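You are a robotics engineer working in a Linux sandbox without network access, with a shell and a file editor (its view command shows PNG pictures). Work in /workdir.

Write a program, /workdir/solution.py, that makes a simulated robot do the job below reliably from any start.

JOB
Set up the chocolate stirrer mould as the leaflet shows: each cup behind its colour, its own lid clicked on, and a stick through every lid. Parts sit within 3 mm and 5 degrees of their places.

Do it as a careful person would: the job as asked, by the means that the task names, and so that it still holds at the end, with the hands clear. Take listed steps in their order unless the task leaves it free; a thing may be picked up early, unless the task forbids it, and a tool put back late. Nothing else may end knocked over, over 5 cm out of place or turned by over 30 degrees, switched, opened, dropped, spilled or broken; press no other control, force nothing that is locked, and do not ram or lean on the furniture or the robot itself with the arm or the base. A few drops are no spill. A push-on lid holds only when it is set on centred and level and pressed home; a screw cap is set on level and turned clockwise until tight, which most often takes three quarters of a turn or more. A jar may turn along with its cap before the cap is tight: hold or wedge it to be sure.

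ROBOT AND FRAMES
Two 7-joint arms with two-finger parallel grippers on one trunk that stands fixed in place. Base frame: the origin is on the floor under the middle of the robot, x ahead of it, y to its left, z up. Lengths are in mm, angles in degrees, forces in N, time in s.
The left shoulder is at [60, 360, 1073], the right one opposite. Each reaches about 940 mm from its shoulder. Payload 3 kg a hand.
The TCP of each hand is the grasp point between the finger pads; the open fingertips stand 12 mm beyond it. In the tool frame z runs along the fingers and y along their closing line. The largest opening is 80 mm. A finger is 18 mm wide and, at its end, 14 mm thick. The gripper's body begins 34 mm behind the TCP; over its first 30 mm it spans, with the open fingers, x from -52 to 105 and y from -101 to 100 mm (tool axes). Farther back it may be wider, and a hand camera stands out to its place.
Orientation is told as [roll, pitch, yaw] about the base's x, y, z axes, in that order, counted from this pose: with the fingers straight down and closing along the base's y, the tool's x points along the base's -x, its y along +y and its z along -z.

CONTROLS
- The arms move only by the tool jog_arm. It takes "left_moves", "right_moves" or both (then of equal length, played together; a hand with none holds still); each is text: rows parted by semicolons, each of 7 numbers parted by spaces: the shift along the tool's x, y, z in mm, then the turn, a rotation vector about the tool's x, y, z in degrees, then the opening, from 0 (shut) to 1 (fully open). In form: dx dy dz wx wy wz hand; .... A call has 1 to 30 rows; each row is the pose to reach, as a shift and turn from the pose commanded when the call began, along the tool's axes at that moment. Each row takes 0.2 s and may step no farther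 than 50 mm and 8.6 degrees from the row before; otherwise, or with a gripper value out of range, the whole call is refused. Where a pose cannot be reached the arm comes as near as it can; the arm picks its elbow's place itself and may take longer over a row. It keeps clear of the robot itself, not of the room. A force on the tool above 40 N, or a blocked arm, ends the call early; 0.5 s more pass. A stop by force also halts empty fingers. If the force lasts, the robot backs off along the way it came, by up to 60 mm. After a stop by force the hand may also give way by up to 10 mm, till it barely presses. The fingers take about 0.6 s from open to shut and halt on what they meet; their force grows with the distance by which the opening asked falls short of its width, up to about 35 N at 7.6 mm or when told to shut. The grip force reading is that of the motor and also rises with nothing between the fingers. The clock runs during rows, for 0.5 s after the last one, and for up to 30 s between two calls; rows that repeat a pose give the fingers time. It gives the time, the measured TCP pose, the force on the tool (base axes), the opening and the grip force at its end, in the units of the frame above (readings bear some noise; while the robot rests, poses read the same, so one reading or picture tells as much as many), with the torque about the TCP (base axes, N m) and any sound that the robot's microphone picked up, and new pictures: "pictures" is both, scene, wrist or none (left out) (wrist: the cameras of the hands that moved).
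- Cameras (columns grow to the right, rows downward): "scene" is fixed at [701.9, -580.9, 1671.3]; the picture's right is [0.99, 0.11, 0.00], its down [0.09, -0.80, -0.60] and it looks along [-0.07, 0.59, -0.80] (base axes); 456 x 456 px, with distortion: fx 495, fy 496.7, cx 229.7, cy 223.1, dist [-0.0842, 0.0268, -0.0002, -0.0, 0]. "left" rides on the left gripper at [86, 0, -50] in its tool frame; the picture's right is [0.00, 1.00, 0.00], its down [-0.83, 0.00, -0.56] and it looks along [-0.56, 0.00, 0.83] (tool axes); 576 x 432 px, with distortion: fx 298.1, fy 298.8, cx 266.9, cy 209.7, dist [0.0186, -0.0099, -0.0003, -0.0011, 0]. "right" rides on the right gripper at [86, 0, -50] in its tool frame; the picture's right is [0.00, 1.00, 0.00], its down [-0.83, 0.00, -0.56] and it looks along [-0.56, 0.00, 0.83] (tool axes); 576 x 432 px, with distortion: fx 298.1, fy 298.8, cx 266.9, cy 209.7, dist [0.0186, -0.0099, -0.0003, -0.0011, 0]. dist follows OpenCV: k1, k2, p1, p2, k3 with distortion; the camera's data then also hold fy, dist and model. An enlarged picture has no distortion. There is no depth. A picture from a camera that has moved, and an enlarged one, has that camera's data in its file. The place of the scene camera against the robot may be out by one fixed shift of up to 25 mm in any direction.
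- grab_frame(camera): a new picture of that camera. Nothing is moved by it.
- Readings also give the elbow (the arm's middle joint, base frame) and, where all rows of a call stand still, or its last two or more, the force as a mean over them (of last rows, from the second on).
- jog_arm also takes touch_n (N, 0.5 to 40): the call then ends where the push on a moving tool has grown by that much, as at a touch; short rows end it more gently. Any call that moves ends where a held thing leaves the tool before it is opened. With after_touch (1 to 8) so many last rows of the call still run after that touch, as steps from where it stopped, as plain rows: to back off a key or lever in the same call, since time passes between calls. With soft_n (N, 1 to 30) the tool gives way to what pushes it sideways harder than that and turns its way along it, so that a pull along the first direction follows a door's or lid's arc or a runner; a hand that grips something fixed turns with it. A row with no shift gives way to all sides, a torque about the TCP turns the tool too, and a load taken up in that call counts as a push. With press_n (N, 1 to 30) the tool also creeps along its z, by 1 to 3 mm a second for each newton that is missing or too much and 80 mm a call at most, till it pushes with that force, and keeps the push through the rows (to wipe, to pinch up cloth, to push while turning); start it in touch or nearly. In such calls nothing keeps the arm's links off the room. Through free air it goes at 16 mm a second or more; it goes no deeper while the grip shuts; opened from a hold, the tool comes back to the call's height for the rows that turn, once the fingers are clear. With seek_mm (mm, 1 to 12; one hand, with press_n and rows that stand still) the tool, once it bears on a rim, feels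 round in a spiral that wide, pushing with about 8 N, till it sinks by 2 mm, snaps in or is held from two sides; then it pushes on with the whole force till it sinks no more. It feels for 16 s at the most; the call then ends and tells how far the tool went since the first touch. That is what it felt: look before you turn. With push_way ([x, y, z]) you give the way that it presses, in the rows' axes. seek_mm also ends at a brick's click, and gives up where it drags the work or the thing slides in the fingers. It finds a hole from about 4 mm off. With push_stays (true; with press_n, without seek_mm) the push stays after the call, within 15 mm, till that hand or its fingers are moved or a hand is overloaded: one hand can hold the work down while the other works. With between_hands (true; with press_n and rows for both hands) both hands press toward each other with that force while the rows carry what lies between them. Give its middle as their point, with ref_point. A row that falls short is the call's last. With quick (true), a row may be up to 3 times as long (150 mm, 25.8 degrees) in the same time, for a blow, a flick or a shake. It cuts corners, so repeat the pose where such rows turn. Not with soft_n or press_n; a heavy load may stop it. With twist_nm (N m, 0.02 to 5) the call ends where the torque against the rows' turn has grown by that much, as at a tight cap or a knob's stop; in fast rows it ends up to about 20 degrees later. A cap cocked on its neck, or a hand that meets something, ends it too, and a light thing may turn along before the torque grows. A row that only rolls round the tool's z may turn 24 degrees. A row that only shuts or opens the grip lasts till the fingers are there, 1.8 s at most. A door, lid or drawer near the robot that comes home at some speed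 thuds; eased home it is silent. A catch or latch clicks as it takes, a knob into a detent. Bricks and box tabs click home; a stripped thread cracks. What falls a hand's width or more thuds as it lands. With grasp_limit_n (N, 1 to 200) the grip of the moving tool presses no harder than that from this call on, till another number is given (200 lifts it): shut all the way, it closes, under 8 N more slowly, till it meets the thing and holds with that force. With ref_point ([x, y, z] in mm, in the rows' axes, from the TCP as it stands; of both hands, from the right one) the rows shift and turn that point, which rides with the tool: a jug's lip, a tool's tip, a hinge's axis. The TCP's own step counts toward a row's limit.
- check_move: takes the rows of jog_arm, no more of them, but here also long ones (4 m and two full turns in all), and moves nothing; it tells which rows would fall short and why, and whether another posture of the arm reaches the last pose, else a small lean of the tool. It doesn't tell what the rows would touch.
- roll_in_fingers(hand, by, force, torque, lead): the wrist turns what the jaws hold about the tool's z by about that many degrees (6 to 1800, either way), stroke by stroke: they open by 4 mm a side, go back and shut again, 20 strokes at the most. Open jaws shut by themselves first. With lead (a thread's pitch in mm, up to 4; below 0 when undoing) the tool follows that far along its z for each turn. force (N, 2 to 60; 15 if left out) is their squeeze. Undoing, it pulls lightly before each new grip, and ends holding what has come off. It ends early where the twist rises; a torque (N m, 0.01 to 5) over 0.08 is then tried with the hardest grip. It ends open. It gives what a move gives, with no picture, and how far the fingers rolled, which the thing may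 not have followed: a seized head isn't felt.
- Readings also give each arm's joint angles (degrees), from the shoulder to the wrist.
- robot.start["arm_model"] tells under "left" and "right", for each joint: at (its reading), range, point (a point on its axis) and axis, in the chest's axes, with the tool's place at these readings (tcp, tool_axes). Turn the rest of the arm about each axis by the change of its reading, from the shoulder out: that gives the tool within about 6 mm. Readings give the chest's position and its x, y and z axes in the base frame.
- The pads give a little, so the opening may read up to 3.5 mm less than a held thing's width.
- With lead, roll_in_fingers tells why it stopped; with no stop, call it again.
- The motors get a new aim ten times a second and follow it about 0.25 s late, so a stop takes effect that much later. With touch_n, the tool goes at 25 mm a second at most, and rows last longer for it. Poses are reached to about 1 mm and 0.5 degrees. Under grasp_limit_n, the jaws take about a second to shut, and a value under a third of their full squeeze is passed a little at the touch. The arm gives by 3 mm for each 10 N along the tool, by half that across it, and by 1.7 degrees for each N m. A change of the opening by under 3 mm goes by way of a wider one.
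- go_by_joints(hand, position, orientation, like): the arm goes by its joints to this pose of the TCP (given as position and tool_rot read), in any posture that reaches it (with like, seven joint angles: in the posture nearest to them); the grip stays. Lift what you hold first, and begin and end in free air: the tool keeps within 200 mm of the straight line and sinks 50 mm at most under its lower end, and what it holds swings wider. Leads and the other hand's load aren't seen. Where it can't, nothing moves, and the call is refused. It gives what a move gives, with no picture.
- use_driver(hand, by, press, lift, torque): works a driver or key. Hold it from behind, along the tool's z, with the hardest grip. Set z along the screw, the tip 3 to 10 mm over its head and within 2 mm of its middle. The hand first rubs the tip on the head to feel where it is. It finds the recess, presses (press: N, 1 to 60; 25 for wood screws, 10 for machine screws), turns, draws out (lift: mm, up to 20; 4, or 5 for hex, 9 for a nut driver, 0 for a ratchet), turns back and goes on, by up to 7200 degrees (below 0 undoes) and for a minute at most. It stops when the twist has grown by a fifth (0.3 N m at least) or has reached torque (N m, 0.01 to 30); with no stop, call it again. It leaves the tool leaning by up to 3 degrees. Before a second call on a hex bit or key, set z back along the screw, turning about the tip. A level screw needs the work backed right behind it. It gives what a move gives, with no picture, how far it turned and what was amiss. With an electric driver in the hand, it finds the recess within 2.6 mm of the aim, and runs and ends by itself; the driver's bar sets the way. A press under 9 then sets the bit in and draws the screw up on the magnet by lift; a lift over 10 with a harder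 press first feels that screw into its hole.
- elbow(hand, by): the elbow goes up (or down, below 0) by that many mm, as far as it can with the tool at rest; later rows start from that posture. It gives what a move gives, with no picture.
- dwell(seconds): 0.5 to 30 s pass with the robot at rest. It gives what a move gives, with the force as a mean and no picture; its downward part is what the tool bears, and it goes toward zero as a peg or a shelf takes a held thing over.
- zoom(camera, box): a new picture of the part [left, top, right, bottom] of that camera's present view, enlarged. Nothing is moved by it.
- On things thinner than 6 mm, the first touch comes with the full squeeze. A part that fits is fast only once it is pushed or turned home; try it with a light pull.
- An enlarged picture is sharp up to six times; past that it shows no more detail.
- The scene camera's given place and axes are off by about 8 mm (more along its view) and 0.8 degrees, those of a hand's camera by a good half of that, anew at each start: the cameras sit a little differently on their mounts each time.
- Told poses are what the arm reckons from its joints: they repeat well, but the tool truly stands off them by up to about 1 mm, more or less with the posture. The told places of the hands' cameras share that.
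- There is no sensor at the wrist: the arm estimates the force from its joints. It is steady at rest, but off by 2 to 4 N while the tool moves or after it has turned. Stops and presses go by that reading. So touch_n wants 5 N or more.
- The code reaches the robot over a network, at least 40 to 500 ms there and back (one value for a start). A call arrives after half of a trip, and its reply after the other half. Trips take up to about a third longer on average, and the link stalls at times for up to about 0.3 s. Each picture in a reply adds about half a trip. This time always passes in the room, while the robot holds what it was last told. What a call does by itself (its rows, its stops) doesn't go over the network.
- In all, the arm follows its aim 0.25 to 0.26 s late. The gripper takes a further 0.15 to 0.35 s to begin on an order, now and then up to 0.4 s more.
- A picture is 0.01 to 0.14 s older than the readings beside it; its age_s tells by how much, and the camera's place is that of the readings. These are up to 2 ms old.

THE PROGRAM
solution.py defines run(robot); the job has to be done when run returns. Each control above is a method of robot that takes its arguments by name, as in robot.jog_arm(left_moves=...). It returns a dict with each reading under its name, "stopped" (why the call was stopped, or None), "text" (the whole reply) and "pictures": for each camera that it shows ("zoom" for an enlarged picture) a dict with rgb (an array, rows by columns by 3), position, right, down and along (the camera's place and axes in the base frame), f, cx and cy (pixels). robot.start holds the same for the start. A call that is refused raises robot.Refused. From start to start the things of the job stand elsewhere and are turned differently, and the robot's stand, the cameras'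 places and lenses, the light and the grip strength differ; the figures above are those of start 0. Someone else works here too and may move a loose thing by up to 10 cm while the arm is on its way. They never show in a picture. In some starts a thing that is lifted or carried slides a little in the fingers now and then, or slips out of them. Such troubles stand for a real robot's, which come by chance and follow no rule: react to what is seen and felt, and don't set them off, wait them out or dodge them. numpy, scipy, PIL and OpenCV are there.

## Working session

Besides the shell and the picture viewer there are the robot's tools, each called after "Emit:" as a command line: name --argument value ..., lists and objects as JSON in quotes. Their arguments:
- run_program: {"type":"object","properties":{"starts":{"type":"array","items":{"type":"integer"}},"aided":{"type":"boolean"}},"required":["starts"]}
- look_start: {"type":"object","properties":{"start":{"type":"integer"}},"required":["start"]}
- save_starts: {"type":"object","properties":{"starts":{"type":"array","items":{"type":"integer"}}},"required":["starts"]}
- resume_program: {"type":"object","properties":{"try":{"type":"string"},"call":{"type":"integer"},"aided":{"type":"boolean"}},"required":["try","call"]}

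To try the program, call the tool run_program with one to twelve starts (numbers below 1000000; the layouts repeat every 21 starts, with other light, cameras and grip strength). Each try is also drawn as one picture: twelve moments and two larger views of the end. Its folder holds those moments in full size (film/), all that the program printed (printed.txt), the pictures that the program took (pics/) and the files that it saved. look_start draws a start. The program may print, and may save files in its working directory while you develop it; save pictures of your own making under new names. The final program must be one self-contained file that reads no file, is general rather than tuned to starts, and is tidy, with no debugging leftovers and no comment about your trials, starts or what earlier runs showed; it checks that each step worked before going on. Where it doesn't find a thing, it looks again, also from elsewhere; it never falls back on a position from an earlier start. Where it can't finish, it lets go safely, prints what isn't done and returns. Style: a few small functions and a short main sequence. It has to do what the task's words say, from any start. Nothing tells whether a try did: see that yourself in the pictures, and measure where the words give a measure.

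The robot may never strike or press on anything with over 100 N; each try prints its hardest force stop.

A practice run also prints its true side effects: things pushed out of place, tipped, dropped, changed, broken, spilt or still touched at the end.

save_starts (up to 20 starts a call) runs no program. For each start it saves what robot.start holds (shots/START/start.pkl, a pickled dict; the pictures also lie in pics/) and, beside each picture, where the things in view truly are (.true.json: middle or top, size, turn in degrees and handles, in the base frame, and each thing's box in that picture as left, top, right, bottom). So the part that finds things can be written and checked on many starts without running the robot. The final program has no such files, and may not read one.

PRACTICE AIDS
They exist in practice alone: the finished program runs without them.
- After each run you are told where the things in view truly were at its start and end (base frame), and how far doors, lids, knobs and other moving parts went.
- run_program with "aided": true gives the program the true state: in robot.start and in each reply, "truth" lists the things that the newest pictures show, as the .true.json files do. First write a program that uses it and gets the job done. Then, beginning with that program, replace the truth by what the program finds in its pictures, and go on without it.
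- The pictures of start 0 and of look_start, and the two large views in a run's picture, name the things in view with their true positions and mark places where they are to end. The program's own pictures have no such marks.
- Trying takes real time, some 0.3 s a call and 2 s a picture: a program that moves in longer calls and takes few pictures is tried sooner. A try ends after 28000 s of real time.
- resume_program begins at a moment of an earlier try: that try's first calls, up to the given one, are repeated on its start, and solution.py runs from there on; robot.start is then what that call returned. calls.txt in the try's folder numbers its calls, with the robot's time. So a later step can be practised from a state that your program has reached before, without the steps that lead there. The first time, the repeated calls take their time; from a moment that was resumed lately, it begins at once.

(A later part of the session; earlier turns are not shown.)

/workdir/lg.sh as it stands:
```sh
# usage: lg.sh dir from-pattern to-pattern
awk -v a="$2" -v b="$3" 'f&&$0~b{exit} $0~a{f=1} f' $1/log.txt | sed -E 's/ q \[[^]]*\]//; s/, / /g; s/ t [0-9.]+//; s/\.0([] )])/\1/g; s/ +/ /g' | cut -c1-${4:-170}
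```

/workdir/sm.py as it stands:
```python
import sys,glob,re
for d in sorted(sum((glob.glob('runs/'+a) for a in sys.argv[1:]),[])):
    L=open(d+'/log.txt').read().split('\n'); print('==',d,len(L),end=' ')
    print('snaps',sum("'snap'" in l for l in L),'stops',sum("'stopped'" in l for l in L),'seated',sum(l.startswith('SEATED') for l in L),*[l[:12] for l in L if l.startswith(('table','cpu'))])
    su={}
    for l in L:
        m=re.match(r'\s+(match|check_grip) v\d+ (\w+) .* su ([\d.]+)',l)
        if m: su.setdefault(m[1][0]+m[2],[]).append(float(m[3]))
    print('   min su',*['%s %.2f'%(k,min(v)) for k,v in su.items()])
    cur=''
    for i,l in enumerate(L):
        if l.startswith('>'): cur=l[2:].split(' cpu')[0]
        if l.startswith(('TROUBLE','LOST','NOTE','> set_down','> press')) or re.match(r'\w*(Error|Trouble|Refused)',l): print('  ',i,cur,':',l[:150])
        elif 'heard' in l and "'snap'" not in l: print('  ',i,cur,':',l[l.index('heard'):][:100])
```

Emit:
run_program --starts '[0,7]' --aided true

```text
start 0: the program ran to its end; ended at 124 s after 137 calls; force stops 0; side effects: none; picture: runs/013_start0/film.png
truly, at the start (base frame, mm): mould stand middle [764.0, -36.0, 878.0], turned -39.0 degrees; four-hole plate middle [688.0, -90.0, 855.0], turned -45.0 degrees; brown mould cup middle [594.0, -127.0, 869.0], turned -37.0 degrees; wooden stirrer stick middle [596.0, 115.0, 901.0], turned -54.0 degrees; cream mould cup middle [502.0, 25.0, 869.0], turned -70.0 degrees; wooden stirrer stick middle [624.0, 76.0, 901.0], turned -54.0 degrees; orange mould cup middle [657.0, -173.0, 869.0], turned -32.0 degrees; wooden stirrer stick middle [560.0, 89.0, 901.0], turned -54.0 degrees; green mould cup middle [558.0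, -61.0, 869.0], turned -38.0 degrees; wooden stirrer stick middle [589.0, 50.0, 901.0], turned -54.0 degrees; brown mould lid middle [823.0, -250.0, 857.0], turned -61.0 degrees; cream mould lid middle [931.0, -148.0, 857.0], turned -54.0 degrees; orange mould lid middle [715.0, -220.0, 857.0], turned -61.0 degrees; green mould lid middle [751.0, -281.0, 857.0], turned -6.0 degrees; stick block middle [592.0, 82.0, 864.0], turned -54.0 degrees; leaflet middle [838.0, 112.0, 983.0], turned -45.0 degrees
truly, at the end (base frame, mm): mould stand middle [764.0, -36.0, 878.0], turned -39.0 degrees; four-hole plate middle [688.0, -90.0, 855.0], turned -45.0 degrees; brown mould cup middle [594.0, -127.0, 869.0], turned -37.0 degrees; wooden stirrer stick middle [596.0, 115.0, 901.0], turned -54.0 degrees; cream mould cup middle [502.0, 25.0, 869.0], turned -70.0 degrees; wooden stirrer stick middle [624.0, 76.0, 901.0], turned -54.0 degrees; orange mould cup middle [657.0, -173.0, 869.0], turned -32.0 degrees; wooden stirrer stick middle [560.0, 89.0, 901.0], turned -54.0 degrees; green mould cup middle [558.0, -61.0, 869.0], turned -38.0 degrees; wooden stirrer stick middle [589.0, 50.0, 901.0], turned -54.0 degrees; brown mould lid middle [823.0, -250.0, 857.0], turned -61.0 degrees; cream mould lid middle [931.0, -148.0, 857.0], turned -54.0 degrees; orange mould lid middle [715.0, -220.0, 857.0], turned -61.0 degrees; green mould lid middle [751.0, -281.0, 857.0], turned -6.0 degrees; stick block middle [592.0, 82.0, 864.0], turned -54.0 degrees; leaflet middle [838.0, 112.0, 983.0], turned -45.0 degrees
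 line 875, in install
    raise Trouble(f"the {part.name} could not be put in its place")
<run_path>.Trouble: the plate could not be put in its place

start 7: the program ran to its end; ended at 400 s after 327 calls; force stops 0; side effects: none; picture: runs/013_start7/film.png
truly, at the start (base frame, mm): mould stand middle [753.0, -5.0, 878.0], turned -47.0 degrees; four-hole plate middle [666.0, -46.0, 855.0], turned -43.0 degrees; brown mould cup middle [583.0, -77.0, 869.0], turned -44.0 degrees; wooden stirrer stick middle [601.0, 171.0, 901.0], turned -61.0 degrees; cream mould cup middle [467.0, 34.0, 869.0], turned -107.0 degrees; wooden stirrer stick middle [624.0, 129.0, 901.0], turned -61.0 degrees; orange mould cup middle [640.0, -126.0, 869.0], turned -48.0 degrees; wooden stirrer stick middle [562.0, 149.0, 901.0], turned -61.0 degrees; green mould cup middle [523.0, -18.0, 869.0], turned -29.0 degrees; wooden stirrer stick middle [586.0, 107.0, 901.0], turned -61.0 degrees; brown mould lid middle [793.0, -180.0, 857.0], turned -51.0 degrees; cream mould lid middle [899.0, -123.0, 857.0], turned -38.0 degrees; orange mould lid middle [686.0, -174.0, 857.0], turned -49.0 degrees; green mould lid middle [745.0, -272.0, 857.0], turned 168.0 degrees; leaflet middle [816.0, 148.0, 983.0], turned -46.0 degrees; stick block middle [593.0, 139.0, 864.0], turned -61.0 degrees
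truly, at the end (base frame, mm): mould stand middle [753.0, -5.0, 878.0], turned -47.0 degrees; four-hole plate middle [753.0, -5.0, 895.0], turned -47.0 degrees; brown mould cup middle [704.0, 46.0, 889.0], turned -91.0 degrees; wooden stirrer stick middle [601.0, 171.0, 901.0], turned -61.0 degrees; cream mould cup middle [737.0, 12.0, 889.0], turned -169.0 degrees; wooden stirrer stick middle [624.0, 129.0, 901.0], turned -61.0 degrees; orange mould cup middle [769.0, -22.0, 889.0], turned -79.0 degrees; wooden stirrer stick middle [562.0, 149.0, 901.0], turned -61.0 degrees; green mould cup middle [802.0, -58.0, 889.0], turned -66.0 degrees; wooden stirrer stick middle [586.0, 107.0, 901.0], turned -61.0 degrees; brown mould lid middle [793.0, -180.0, 857.0], turned -51.0 degrees; cream mould lid middle [899.0, -123.0, 857.0], turned -38.0 degrees; orange mould lid middle [769.0, -22.0, 910.0], turned -77.0 degrees; green mould lid middle [802.0, -58.0, 910.0], turned 165.0 degrees; stick block middle [593.0, 139.0, 864.0], turned -61.0 degrees; leaflet middle [816.0, 148.0, 983.0], turned -46.0 degrees
e 875, in install
    raise Trouble(f"the {part.name} could not be put in its place")
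<run_path>.Trouble: the cream lid could not be put in its place
```

```bash
cd /workdir && python3 sm.py '013*'; sh lg.sh runs/013_start0 "> survey" "> pick" 110
```

```text
== runs/013_start0 142 snaps 0 stops 0 seated 0 table 849.14 cpu 47.41475
   min su mPLATE 0.89 mSTAND 0.26 mBLOCK 0.70 mCUP 0.79 mLID 0.85 mSTICK 0.45
   40 pick plate : TROUBLE a pose is out of the arm's reach
   74 pick plate : TROUBLE there is no room to take hold of the plate
   103 pick plate : TROUBLE there is no room to take hold of the plate
== runs/013_start7 375 snaps 2 stops 1 seated 7 table 849.85 cpu 67.61390
   min su mPLATE 0.87 mSTAND 0.28 mBLOCK 0.63 mCUP 0.28 mLID 0.85 mSTICK 0.44 cPLATE 0.94 cCUP 0.94 cLID 0.98
   302 pick cream lid : TROUBLE there is no room to take hold of the cream lid
   321 pick cream lid : TROUBLE there is no room to take hold of the cream lid
   338 pick cream lid : TROUBLE there is no room to take hold of the cream lid
> survey cpu 1
 #8 jog [619.9 -89.8 1189.8] [-0.1 34 -154.9] F [1.9 -0.2 2.8] op 80 
 match v6 PLATE [687.1 -90.1 849.1] d [-0.4 -0.2 0.1] lean 0 su 0.89/0.89 n2
 match v7 STAND [762.8 -36.1 849.1] d [-0. 0.5 0. ] lean 0 su 0.54/0.52 n2
 match v8 STAND [758.2 -44. 849.1] d [3.8 2.2 0. ] lean 0 su 0.35/0.27 n2
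 match v9 STAND [781.8 -48.5 849.1] d [2.2 1.3 0. ] lean 0 su 0.31/0.23 n2
 match v10 STAND [596.6 101.2 849.1] d [-6.6 -6.2 0. ] lean 0 su 0.33/0.25 n2
 match v11 STAND [763.6 -35.2 849.1] d [-8.8 -9.4 0. ] lean 0 su 0.49/0.20 n2
 match v12 STAND [595.2 99.1 849.1] d [0.4 1.3 0. ] lean 0 su 0.27/0.27 n2
 match v13 STAND [817.2 -85.4 849.1] d [2.8 2.8 0. ] lean 0 su 0.35/0.27 n2
 match v14 STAND [804.6 -77.7 849.1] d [-0.2 -0.3 0. ] lean 0 su 0.26/0.26 n2
 match v15 BLOCK [590.8 81.9 849.1] d [-1.6 -0.2 0. ] lean 0 su 0.70/0.70 n2
 match v16 PLATE [687. -90. 849.1] d [-0.2 -0.6 0. ] lean 0 su 0.89/0.89 n2
 match v17 CUP [ 593.4 -127.8 849.1] d [-0.2 -1.2 0. ] lean 0 su 0.93/0.93 n2
 match v18 CUP [500.6 24.6 849.1] d [-0.6 -0. 0. ] lean 0 su 0.83/0.83 n2
 match v19 CUP [ 656.6 -173.7 849.1] d [-0.6 -0.3 0. ] lean 0 su 0.79/0.79 n2
 match v20 CUP [556.9 -61.8 849.1] d [-0.7 -1.2 0. ] lean 0 su 0.87/0.86 n2
 match v21 LID [ 822.5 -249.7 849.1] d [-0.2 -0.7 0. ] lean 0 su 0.96/0.96 n2
 match v22 LID [ 930.2 -147.3 849.1] d [-0.6 -0.3 0. ] lean 0 su 0.98/0.98 n2
 match v23 LID [ 714.9 -220.7 849.1] d [ 0.1 -0.5 0. ] lean 0 su 0.85/0.85 n2
 match v24 LID [ 750.3 -281.5 849.1] d [-0.5 -1.3 0. ] lean 0 su 0.95/0.95 n2
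 match v25 STICK [587.8 49.7 855.1] d [0.4 0.1 0. ] lean 0 su 0.57/0.57 n2
 match v26 STICK [623.1 75.6 855.1] d [ 0.3 -0.1 0. ] lean 0 su 0.60/0.60 n2
 match v27 STICK [559.4 88. 855.1] d [ 0.5 -0.1 0. ] lean 0 su 0.51/0.51 n2
 match v28 STICK [594.7 113.9 855.1] d [ 0.5 -0.4 0. ] lean 0 su 0.47/0.46 n2
 match v29 STICK [559.3 88. 855.1] d [ 0.5 -0.2 0. ] lean 0 su 0.49/0.49 n2
 match v30 STICK [594.7 113.9 855.1] d [ 0.5 -0.4 0. ] lean 0 su 0.47/0.47 n2
 #36 jog [520.4 -0.1 1170] [0.3 34 -135.1] F [1.8 -2.2 2.7] op 80 
 match v32 STAND [763.6 -34.9 849.1] d [0.5 0.1 0. ] lean 0 su 0.64/0.64 n2
 match v33 STICK [559.4 89.1 855.1] d [0.5 1. 0. ] lean 0 su 0.64/0.64 n2
 match v34 STICK [594.5 115.2 855.1] d [0.3 0.9 0. ] lean 0 su 0.62/0.61 n2
 [('stand' [764 -35 849]) ('leaflet' [768 45 849]) ('plate' [687 -90 849]) ('brown cup' [593 -128 849]) ('crea
 #42 jog [655.6 -166.5 968] [-0.4 45 -129.6] F [1.2 1.1 0.8] op 80 
 match v35 STAND [763.7 -35.1 848.9] d [ 0.1 -0.2 -0.2] lean 0 su 0.79/0.79 n2
table 849.1411878092463
```

```bash
cd /workdir && ls && cat mk.sh && cat src/a_geom.py
```

```text
__pycache__
ba0.pkl
ba0.py
ba1.py
cams.py
col0.py
final.py
fing0.py
ik0.py
lf0.py
lg.sh
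lib0.py
mk.sh
mont.py
old
ov0.py
p0.py
p1.py
pics
runs
shots
show.py
sm.py
solution.py
src
start0
sv.py
t1.py
t2.py
t3.py
t4.py
t5.py
t6.py
t7.py
t8.py
t9.py
tab.py
cd /workdir; cat src/a_geom.py src/b_vis.py src/c_arm.py src/d_kit.py src/e_job.py > final.py; cat final.py src/z_dev.py > solution.py; python3 -m py_compile solution.py; wc -l final.py
"""Set up the chocolate stirrer mould: plate, cups, lids, then sticks.

The right hand does all of it, leaning forward with its camera on the far side, so that
the camera looks down on both the part in the fingers and the place where it goes.
Lengths are in mm, angles in degrees; a pose is a 4x4 matrix in the base frame.
"""
import copy
import functools
import itertools
from dataclasses import dataclass
from typing import NamedTuple

import cv2
import numpy as np
from scipy.optimize import least_squares
from scipy.spatial.transform import Rotation


class Trouble(Exception):
    """A step did not work out."""


# ---------------------------------------------------------------- poses

UP = np.array([0.0, 0.0, 1.0])


def shift(x=0.0, y=0.0, z=0.0):
    pose = np.eye(4)
    pose[:3, 3] = x, y, z
    return pose


def turn(x=0.0, y=0.0, z=0.0):
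    """The turn by this rotation vector."""
    pose = np.eye(4)
    pose[:3, :3] = cv2.Rodrigues(np.radians([x, y, z]))[0]
    return pose


def rotvec(pose):
    return Rotation.from_matrix(pose[:3, :3]).as_rotvec(degrees=True)


def inv(pose):
    return np.linalg.inv(pose)


def apply(pose, points):
    return np.asarray(points, float) @ pose[:3, :3].T + pose[:3, 3]


def spot(pose):
    return pose[:3, 3].copy()


def moved_to(pose, point):
    return shift(*(point - spot(pose))) @ pose


def spun(pose, angle):
    """The pose turned about the upright through it."""
    return moved_to(turn(z=angle) @ pose, spot(pose))


def bearing(vector):
    return np.degrees(np.arctan2(vector[1], vector[0]))


def length(vectors):
    return np.linalg.norm(vectors, axis=-1)


def unit(vectors):
    return vectors / np.maximum(length(vectors), 1e-9)[..., None]


def lean(pose):
    """How far the pose's z axis is from upright."""
    return np.degrees(np.arccos(np.clip(pose[2, 2], -1, 1)))


# ---------------------------------------------------------------- shapes

class Prism(NamedTuple):
    """An upright cylinder (radius r) or box (half sides a, b)."""
    z0: float
    z1: float
    r: float = 0.0
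    a: float = 0.0
    b: float = 0.0
    x: float = 0.0
    y: float = 0.0

    def distance(self, points):
        dx, dy = abs(points[..., 0] - self.x) - self.a, abs(points[..., 1] - self.y) - self.b
        dz = np.maximum(self.z0 - points[..., 2], points[..., 2] - self.z1)
        return corner_distance(corner_distance(dx, dy) - self.r, dz)

    def perimeter(self):
        """Points round the footprint and their outward normals."""
        if self.r:
            angles = np.linspace(0, 2 * np.pi, int(24 + 2.4 * self.r), endpoint=False)
            normals = np.c_[np.cos(angles), np.sin(angles), 0 * angles]
            return normals * self.r + (self.x, self.y, 0), normals
        rows = [(s * self.a, t, 0, s, 0, 0) for s in (-1, 1)
                for t in np.linspace(2 - self.b, self.b - 2, int(8 + self.b / 2))]
        rows += [(t, s * self.b, 0, 0, s, 0) for s in (-1, 1)
                 for t in np.linspace(2 - self.a, self.a - 2, int(8 + self.a / 2))]
        return np.array(rows)[:, :3] + (self.x, self.y, 0), np.array(rows)[:, 3:]

    def skin(self):
        """Points all over the surface."""
        half = np.array([self.a + self.r, self.b + self.r, (self.z1 - self.z0) / 2])
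        ticks = [np.linspace(-h, h, int(2 * h / np.clip(half.max() / 4, 4, 10)) + 2) for h in half]
        points = np.array(list(itertools.product(*ticks)))
        points = points[(abs(points) == half).any(axis=1)]
        if self.r:
            points[:, :2] /= np.maximum(length(points[:, :2]) / self.r, 1)[:, None]
        return points + (self.x, self.y, self.z0 + half[2])


def corner_distance(u, v):
    return np.hypot(np.maximum(u, 0), np.maximum(v, 0)) + np.minimum(np.maximum(u, v), 0)


class Shape(NamedTuple):
    """Solids less bores. Plain solids only take up room; lines, if any, are looked for instead of the outline."""
    solids: tuple = ()
    bores: tuple = ()
    plain: tuple = ()
    lines: tuple = ()

    @functools.cache
    def skin(self):
        return np.vstack([prism.skin() for prism in self.solids + self.plain])

    @functools.cache
    def bounds(self):
        return self.skin().min(axis=0), self.skin().max(axis=0)

    def distance(self, points, most):
        """How far the points are from the shape, up to that much."""
        near = ((points > self.bounds()[0] - most) & (points < self.bounds()[1] + most)).all(axis=-1)
        distances = np.full(near.shape, float(most))
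        if near.any():
            solid = np.min([prism.distance(points[near]) for prism in self.solids + self.plain], axis=0)
            bores = [bore._replace(z0=bore.z0 - 99 * (bore.z0 <= 0), z1=bore.z1 + 99) for bore in self.bores]
            distances[near] = np.max([solid] + [-bore.distance(points[near]) for bore in bores], axis=0)
        return np.minimum(distances, most)

    def hides(self, points, eye, margin=-0.05):
        """Which points the shape covers as seen from the eye."""
        steps = np.r_[np.geomspace(0.003, 0.1, 14), np.linspace(0.12, 0.9, 45)]
        rays = points[:, None] + (eye - points)[:, None] * steps[:, None]
        return self.distance(rays, 1).min(axis=1) < margin

    def edges(self, eye):
        """Points and tangents of the outline and of the bores' mouths as seen from the eye."""
        if self.lines:
            starts, ends = np.array(self.lines).transpose(1, 0, 2)
            points = np.linspace(0.88 * starts + 0.12 * ends, 0.15 * starts + 0.85 * ends, 20, axis=1)
            return points.reshape(-1, 3), np.repeat(unit(ends - starts), 20, axis=0)
        points, tangents = [], []
        for prism in self.solids + self.bores:
            bore = prism in self.bores
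            foot, normals = prism.perimeter()
            facing = ((eye - foot) * normals).sum(axis=1) * (-1 if bore else 1)
            for z, cap in ((prism.z0, eye[2] < prism.z0), (prism.z1, eye[2] > prism.z1)):
                keep = (((facing > 0) != cap) | (bore and cap)) & (not (bore and 0 < z < prism.z1))
                points.append(foot[keep] + z * UP)
                tangents.append(np.cross(UP, normals[keep]))
            if prism.r and not bore:
                heights = np.arange(prism.z0 + 1, prism.z1, 1.5 / max(length(unit(eye)[:2]), 0.1))
                for i in np.flatnonzero(facing * np.roll(facing, 1) < 0):
                    points.append(foot[i if abs(facing[i]) < abs(facing[i - 1]) else i - 1] + np.outer(heights, UP))
                    tangents.append(np.tile(UP, (len(heights), 1)))
        points, tangents = np.vstack(points), np.vstack(tangents)
        shown = ~self.hides(points, eye)
        return points[shown], tangents[shown]


SEATS = (72.0, 24.0, -24.0, -72.0)
PINS = (-108.0, 108.0)
PLATE = Shape((Prism(0.3, 9.6, a=117.9, b=25.9),),
              tuple(Prism(0, 9.6, 17.7, x=x) for x in SEATS) + tuple(Prism(0, 9.6, 4.5, x=x) for x in PINS))
STAND = Shape(tuple(Prism(3, 39.5, a=9.85, b=25.85, x=x) for x in PINS), (),
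              tuple(Prism(40, 57, 4, x=x) for x in PINS)
              + (Prism(0, 2.9, a=118, b=30), Prism(0, 19, a=97, b=1.5, y=-27)))
CUP = Shape((Prism(29.6, 38.5, 20.4),), (Prism(4, 39, 15.1),), (Prism(0, 30, 16.5),))
LID = Shape((Prism(5.8, 13.5, 19.4),), (Prism(0.1, 14, 5.1),), (Prism(0, 6, 14),))
STICK = Shape((Prism(76, 88.8, 6.9), Prism(0, 76, 3.2)), (), (Prism(88, 90, 5.5),))
BLOCK = Shape((Prism(0, 28, a=38, b=36),))
BLOCK_HOLES = tuple(shift(x, y, 6) for x in (24, -24) for y in (-22, 22))
TABLE = Shape(plain=(Prism(-60, 0, a=700, b=700),))
LEAFLET = Shape(plain=(Prism(-60, 3, a=213, b=150, y=150),),
                lines=tuple(((x, y, 0), (x + 140, y, 0)) for x in (-210, -70, 70) for y in (4, 12.5))
                + tuple(((x, 5, 0), (x, 65, 0)) for x in (-210, -200, -100, 50, 200, 210)))
LEAFLET_SLOPE = turn(x=60)

PAD_LINES = {-1: (((8.35, -9.49, 10.19), (8.35, -9.43, -4.66)), ((8.45, -8.05, -5.21), (-8.5, -8.06, -5.19)),
                  ((-8.5, -7.85, -5.27), (-9.07, 0.17, -4.75)), ((4.96, 0.02, 12.91), (7.41, -9.52, 11.28))),
             1: (((8.75, 9.46, 9.09), (8.94, 9.4, -5.22)), ((8.91, 7.98, -5.41), (-8.03, 8.1, -5.35)),
                 ((-8.11, 8.11, -5.47), (-9.13, 0.22, -4.73)), ((6.6, 0.09, 11.87), (6.37, 8.99, 12.24)))}
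PALM = Shape(plain=(Prism(-40, -34, a=17, b=101), Prism(-52, -40, a=21, b=101), Prism(-64, -52, a=25, b=101),
                    Prism(-100, -64, a=31, b=101), Prism(-83, -46, a=11, b=25, x=-41), Prism(-200, -100, 55),
                    Prism(-76, -42, a=19, b=15, x=99), Prism(-100, -60, a=30, b=15, x=60)))


def fingers(opening):
    """The two fingers in the tool's frame, with the outlines of their pads as the hand's camera sees them."""
    steps = ((-5.5, 12, 8.8, 0, 14), (-14, -5.5, 9.5, 8, 19), (-24, -14, 10, 11, 23), (-36, -24, 10.5, 12, 27))
    return Shape(plain=tuple(Prism(z0, z1, a=a, b=(y1 - y0) / 2, y=side * (opening + y0 + y1) / 2)
                             for z0, z1, a, y0, y1 in steps for side in (-1, 1)),
                 lines=tuple(tuple((x, y + side * opening / 2, z) for x, y, z in line)
                             for side, lines in PAD_LINES.items() for line in lines))
```

```bash
cd /workdir && cat src/b_vis.py src/c_arm.py
```

```text
# ---------------------------------------------------------------- seeing

class View:
    """An undistorted picture, the pose of its camera and the (shape, pose) pairs that stand in its way."""

    def __init__(self, picture, correction, covers=()):
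        told = shift(*picture["position"])
        told[:3, :3] = np.c_[picture["right"], picture["down"], picture["along"]]
        self.camera = told @ correction
        self.eye = spot(self.camera)
        self.f, self.centre = picture["f"], np.array([picture["cx"], picture["cy"]])
        self.rgb = cv2.GaussianBlur(np.float32(picture["rgb"]), (0, 0), 0.65 + self.f / 2000)
        self.lab = cv2.cvtColor(self.rgb / 255, cv2.COLOR_RGB2Lab) * np.float32([1, 2, 2])
        self.grain = np.median(length(np.diff(self.lab[::3], axis=1)))
        self.size = np.array(self.rgb.shape[1::-1])
        self.covers = list(covers)

    def past(self, covers):
        """The same view with more things in its way."""
        view = copy.copy(self)
        view.covers = self.covers + covers
        return view

    def project(self, points):
        local = apply(inv(self.camera), points)
        return local[..., :2] / np.maximum(local[..., 2:], 1) * self.f + self.centre

    def scale(self, point):
        """Pixels per mm at this point."""
        return self.f / max(apply(inv(self.camera), point)[2], 1)

    def frames(self, pixels):
        return ((pixels > 4) & (pixels < self.size - 5)).all(axis=-1)

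    def shows(self, points):
        shown = self.frames(self.project(points))
        for shape, pose in self.covers:
            shown &= ~shape.hides(apply(inv(pose), points), apply(inv(pose), self.eye), margin=0.7)
        return shown

    def colours(self, points):
        """The colours at those of the points that are in sight."""
        return sample(self.rgb, self.project(points)[None])[0][self.shows(points)]


def sample(image, pixels):
    return cv2.remap(image, np.float32(pixels), None, cv2.INTER_CUBIC, borderMode=cv2.BORDER_REPLICATE)


def edge_map(view, middle, half, cell):
    """Edge directions, as doubled angles, on a level grid round the middle."""
    ticks = np.arange(-half, half + 1) * cell
    pixels = view.project(middle + np.stack(np.broadcast_arrays(ticks[None], ticks[:, None], 0.0), axis=-1))
    flat = sample(cv2.GaussianBlur(view.lab, (0, 0), max(0.4 * cell * view.scale(middle), 0.1)), pixels)
    gx, gy = cv2.Sobel(flat, -1, 1, 0) / 8, cv2.Sobel(flat, -1, 0, 1) / 8
    xx, yy, xy = (gx * gx).sum(axis=2), (gy * gy).sum(axis=2), (gx * gy).sum(axis=2)
    field = np.dstack([xx - yy, 2 * xy]) * (view.frames(pixels) / (xx + yy + 4))[..., None]
    return cv2.GaussianBlur(np.float32(field), (0, 0), 0.7)


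def search(view, shape, pose, reach, turns=(0,), count=1, cell=0.25):
    """The best (score, pose) matches of the shape's edges, level with the pose and within reach of it."""
    eye = view.eye if reach <= 40 else spot(pose) + (0.1, 0.2, 5000)
    points = apply(pose, shape.edges(apply(inv(pose), eye))[0])
    middle = np.r_[pose[:2, 3], np.median(points[:, 2])]
    cell = max(cell, min(max(reach / 40, 0.7 / view.scale(middle)), 1.2))
    span, size = int(reach / cell), int((1.3 * length(points - middle).max() + 3) / cell)
    field = edge_map(view, middle, span + size, cell)
    scores = []
    for angle in turns:
        turned = spun(pose, angle)
        points, tangents = shape.edges(apply(inv(turned), eye))
        rays = apply(turned, [points, points + 0.1 * tangents]) - eye
        first, second = (eye + rays * (middle[2] - eye[2]) / rays[..., 2:] - middle)[..., :2] / cell
        normal = 2 * np.arctan2(*(second - first).T)
        template = np.zeros((2 * size + 1, 2 * size + 1, 2), np.float32)
        columns, rows = np.clip(np.round(first).astype(int) + size, 0, 2 * size).T
        np.add.at(template, (rows, columns), np.c_[np.cos(normal), -np.sin(normal)] / len(points))
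        scores.append(cv2.matchTemplate(field, template, cv2.TM_CCORR))
    best, which, matches = np.max(scores, axis=0), np.argmax(scores, axis=0), []
    for _ in range(count):
        row, column = np.unravel_index(best.argmax(), best.shape)
        place = spot(pose) + np.array([column - span, row - span, 0]) * cell
        matches.append((best[row, column], moved_to(spun(pose, turns[which[row, column]]), place)))
        cv2.circle(best, (int(column), int(row)), int(12 / cell), -1, -1)
    return matches


def nearest_edges(view, shape, pose, window):
    """Model points in sight, the picture's edges within the window of them, and scaled edge normals."""
    points, tangents = shape.edges(apply(inv(pose), view.eye))
    shown = view.shows(apply(pose, points))
    points, tangents = points[shown], tangents[shown]
    if len(points) == 0:
        return points, np.zeros((0, 2)), np.zeros((0, 2))
    pixels = view.project(apply(pose, points))
    normals = unit(view.project(apply(pose, points + 0.1 * tangents)) - pixels)[:, ::-1] * (1, -1)
    scale = view.scale(apply(pose, points).mean(axis=0))
    width = max(2.0, np.ceil(window * scale))
    steps = np.arange(-width - 1, width + 1.1, 0.5)
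    profiles = np.array([sample(view.lab, (pixels + aside * normals[:, ::-1] * (1, -1))[:, None]
                                + normals[:, None] * steps[:, None]) for aside in (-2, 0, 2)])
    slopes = length((profiles[:, :, 2:] - profiles[:, :, :-2]).mean(axis=0))
    before, here, after = slopes[:, :-2], slopes[:, 1:-1], slopes[:, 2:]
    clutter = 1.5 * view.grain + 0.2 * length(profiles[2] - profiles[0])[:, 2:-2]
    merit = ((here >= before) & (here > after) & (here > clutter)) * np.sqrt(here) * np.exp(-(steps[2:-2] / width) ** 2)
    pick = np.arange(len(points)), merit.argmax(axis=1)
    offsets = steps[2:-2] + 0.25 * (after - before) / np.maximum(2 * here - before - after, 1e-6)
    found = (merit[pick] > 0)[:, None]
    return points, pixels + normals * offsets[pick][:, None] * found, normals * found / scale


def fit(views, shape, pose, freedom, frame=None, windows=(1.6, 1.0, 0.6, 0.4)):
    """Move the pose until the shape's edges lie on those in the views.

    Freedom is how far it may plausibly shift along and turn about the frame's axes.
    Gives the pose and the share of its edges that the views bear out.
    """
    frame = shift(*spot(pose)) if frame is None else frame
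    within = inv(frame) @ pose

    def posed(change):
        return frame @ shift(*(change * freedom)[:3]) @ turn(*(change * freedom)[3:]) @ within

    def misses(change):
        return np.concatenate([((view.project(apply(posed(change), points)) - pixels) * normals).sum(axis=1)
                               for view, (points, pixels, normals) in zip(views, pairs)])

    change = np.zeros(6)
    for window in windows:
        pairs = [nearest_edges(view, shape, posed(change), window) for view in views]
        miss, step = misses(change), np.zeros(6)
        if len(miss) < 15:
            return pose, 0.0
        slopes = np.array([misses(change + 0.001 * axis) - miss for axis in np.eye(6)]).T / 0.001
        for _ in range(6):
            weighted = slopes.T / (0.3 ** 2 * (1 + (4 * (miss + slopes @ step) / window) ** 2))
            step = -np.linalg.solve(weighted @ slopes + np.eye(6), weighted @ miss + change)
        change += step
    found = np.concatenate([length(normals) for _, _, normals in pairs])
    return posed(change), np.mean((found > 0) & (abs(misses(change)) < 0.25 + 0.5 * found))


def camera_error(views, tool, opening, rough=False):
    """The change to the camera's pose that puts the finger pads where the tool is, and how well they match."""
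    pads, seen = fingers(opening), tool
    for view in views:
        view.covers.clear()
    if rough:
        _, seen = max((search(views[0], pads, shift(z=z) @ tool, 18)[0] for z in range(-16, 17, 2)),
                      key=lambda match: match[0])
    seen, support = fit(views, pads, seen, (3, 3, 3, 0.1, 0.1, 0.5) if rough else (20, 20, 20, 8, 8, 8))
    return inv(views[0].camera) @ tool @ inv(seen) @ views[0].camera, support


TONES = {"brown": (0.28, 0.13, -0.87), "cream": (0.04, 0.14, 0.05), "orange": (0.53, 0.6, 0.0),
         "green": (-0.53, 0.2, -0.27)}


def colour_gaps(colours, whites):
    """How unlike each of the kit's colours these samples are, given samples of something white."""
    red, green, blue = np.log((np.median(colours, axis=0) + 1) / (np.median(whites, axis=0) + 1))
    tone = np.array([red - green, green - blue, max(red, green, blue)])
    return {name: length((tone - wanted) * (1, 1, 0.5)) for name, wanted in TONES.items()}


# ---------------------------------------------------------------- the arm

POINTING_DOWN = np.diag([-1.0, 1.0, -1.0, 1.0])
ELBOW_OUT = -35
FULL_OPENING = 80.0


def hand_pose(point, heading, tilt, roll=0.0):
    """The tool with its camera toward the heading and its fingers leaning that way by tilt."""
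    return shift(*point) @ turn(z=heading) @ turn(x=roll) @ turn(z=180) @ turn(y=tilt) @ POINTING_DOWN


def between(start, end, share):
    return moved_to(start @ turn(*rotvec(inv(start) @ end) * share), spot(start) + share * (spot(end) - spot(start)))


class Arm:
    def __init__(self, robot, side):
        self.robot, self.side = robot, side
        self.model = {key: np.array(value) for key, value in robot.start["arm_model"][side].items()}
        self.chest = shift(*robot.start["chest position"])
        self.chest[:3, :3] = np.transpose(robot.start["chest axes"])
        self.shoulder = apply(self.chest, self.model["point"][0])
        self.heard = []
        self.note(robot.start)
        self.asked_opening = FULL_OPENING
        self.correction = np.eye(4)
        self.lens = View(robot.start["pictures"][side], self.correction)
        self.mount = inv(self.pose) @ self.lens.camera

    def note(self, reply):
        self.pose = shift(*reply[self.side + "_position"])
        self.pose[:3, :3] = Rotation.from_euler("xyz", reply[self.side + "_tool_rot"], degrees=True).as_matrix()
        self.pose = self.pose @ POINTING_DOWN
        self.opening = reply[self.side + "_opening"]
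        self.force = np.array(reply[self.side + "_ft_force"])
        self.joints = np.array(reply[self.side + "_joint angles"])
        self.still = False
        self.heard.append(str(reply.get("heard")))
        return reply

    def jog(self, changes, **options):
        rows = [np.r_[spot(change), rotvec(change), self.asked_opening / FULL_OPENING] for change in changes]
        text = "; ".join(" ".join(f"{value:.3f}" for value in row) for row in rows)
        return self.note(self.robot.jog_arm(**{self.side + "_moves": text}, **options))

    def move(self, *poses, pace=30, **options):
        """Go through the poses in straight lines. Tells whether a touch, if asked for, ended the move early."""
        path = []
        for start, end in zip((self.pose,) + poses, poses):
            rows = int(max(length(spot(end) - spot(start)) / pace, length(rotvec(inv(start) @ end)) / 6)) + 1
            path += [between(start, end, (row + 1) / rows) for row in range(rows)]
        for first in range(0, len(path), 30):
            reply = self.jog([inv(self.pose) @ pose for pose in path[first:first + 30]], **options)
            if reply["stopped"] and "touch_n" not in options:
                raise Trouble(reply["stopped"])
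            if reply["stopped"]:
                return True
        return False

    def settle(self, pose, carried, tolerance):
        """Go to the pose and trim it till what is carried, given in the tool's frame, is that near its place."""
        for _ in range(6):
            self.move(pose, pace=10)
            self.rest()
            error = inv(pose @ carried) @ self.pose @ carried
            if length(spot(error)) < tolerance and length(rotvec(error)) < 2 * tolerance:
                break

    def lower(self, pose, force=10):
        """Feel the way down to the pose. Gives how far above it the tool was stopped."""
        height = np.inf
        while self.move(pose, pace=3, touch_n=force) and self.pose[2, 3] < height - 1.5:
            height = self.pose[2, 3]
            self.move(shift(z=2) @ self.pose)
        return self.pose[2, 3] - pose[2, 3]

    def grip(self, opening, **options):
        self.asked_opening = min(opening, FULL_OPENING)
        return self.jog([np.eye(4)] * 3, **options)

    def rest(self):
        """Wait till the arm has come to rest."""
        if not self.still:
            self.note(self.robot.dwell(seconds=0.5))
        self.still = True

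    def wrist(self, pose):
        """About where the forearm ends when the tool is at this pose."""
        behind, axis = apply(pose, (0, 0, -207)), pose[:3, 2]
        inward = self.shoulder - behind
        return behind + 88 * unit(inward - (inward @ axis) * axis)

    def strain(self, pose):
        """How awkward the pose is for the arm; endless when it is out of reach."""
        stretch = length(self.wrist(pose) - self.shoulder)
        twist = (bearing(pose[:3, 1]) + 270 - bearing(spot(pose) - self.shoulder)) % 360 - 180
        return np.inf if stretch > 712 or twist > 50 else (twist / 30) ** 2 + max(stretch - 680, 0) ** 2 / 60

    def links(self, joints):
        """The tool's pose at these joint angles, and how far the elbow leans to the left."""
        chain, points = self.chest, []
        for point, axis, angle in zip(self.model["point"], self.model["axis"], joints - self.model["at"]):
            points.append(apply(chain, point))
            chain = chain @ shift(*point) @ turn(*axis * angle) @ shift(*-point)
        tool = shift(*self.model["tcp"])
        tool[:3, :3] = self.model["tool_axes"].T
        outward, elbow = unit(points[4] - points[0]), points[3] - points[0]
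        left = unit(np.cross(UP, outward))
        return chain @ tool, np.degrees(np.arctan2(elbow @ left, elbow @ np.cross(outward, left)))

    def posture(self, pose):
        """Joint angles for the pose with the elbow leaning out, which keeps the wrist off its stops."""
        def misses(joints):
            tool, elbow = self.links(joints)
            return np.r_[spot(tool) - spot(pose), 5 * rotvec(inv(tool) @ pose), elbow - ELBOW_OUT]

        guess = (bearing(spot(pose) - self.shoulder) - 65, 40, 75, 110, -55, 35, -145)
        low, high = (self.model["range"] + (12, -12)).T
        low[1] = 0
        solution = least_squares(misses, guess, bounds=(low, high), max_nfev=20, ftol=0.01, gtol=0.01)
        return solution.x if length(solution.fun) < 2 else None

    def swing_to(self, pose):
        """Go to the pose by the joints, ending with the elbow out."""
        joints = self.posture(pose)
        if joints is None:
            raise Trouble("a pose is out of the arm's reach")
        angles = Rotation.from_matrix((pose @ POINTING_DOWN)[:3, :3]).as_euler("xyz", degrees=True)
        return self.note(self.robot.go_by_joints(hand=self.side, position=spot(pose).tolist(),
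                                                 orientation=angles.tolist(), like=joints.tolist()))

    def ease_elbow(self):
        """Bring the elbow back if it has wandered."""
        if abs(self.links(self.joints)[1] - ELBOW_OUT) > 9:
            self.move(shift(z=60) @ self.pose)
            self.swing_to(self.pose)

    def picture(self, points=None):
        """A view of all that the camera sees, or enlarged on these points."""
        low, high = np.zeros(2), self.lens.size
        if points is not None:
            self.lens.camera = self.pose @ self.mount @ self.correction
            pixels = np.clip(self.lens.project(np.array(points)), 0, self.lens.size)
            size = self.lens.size * np.clip((np.ptp(pixels, axis=0) / self.lens.size).max(), 1 / 6, 1)
            low = np.clip((pixels.min(axis=0) + pixels.max(axis=0) - size) / 2, 0, self.lens.size - size)
            high = low + size
        reply = self.robot.zoom(camera=self.side, box=[int(round(edge)) for edge in (*low, *high)])
        return View(reply["pictures"]["zoom"], self.correction, [(fingers(self.opening), self.pose)])

    def look(self, points=None):
        self.rest()
        return self.picture(points)

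    def calibrate(self):
        """Find how the camera truly sits on the hand from where it sees the finger pads."""
        self.correction = np.eye(4)
        self.correction, _ = camera_error([self.look()], self.pose, self.opening, rough=True)
        views = [self.picture(around(apply(self.pose, (0, side * (self.opening / 2 + 5), 2)), 11)) for side in (-1, 1)]
        change, support = camera_error(views, self.pose, self.opening)
        self.correction = self.correction @ change
        return support > 0.8


def around(points, margin):
    """The corners of a cube round each point."""
    corners = np.array(list(itertools.product((-margin, margin), repeat=3)))
    return (np.reshape(points, (-1, 1, 3)) + corners).reshape(-1, 3)
```

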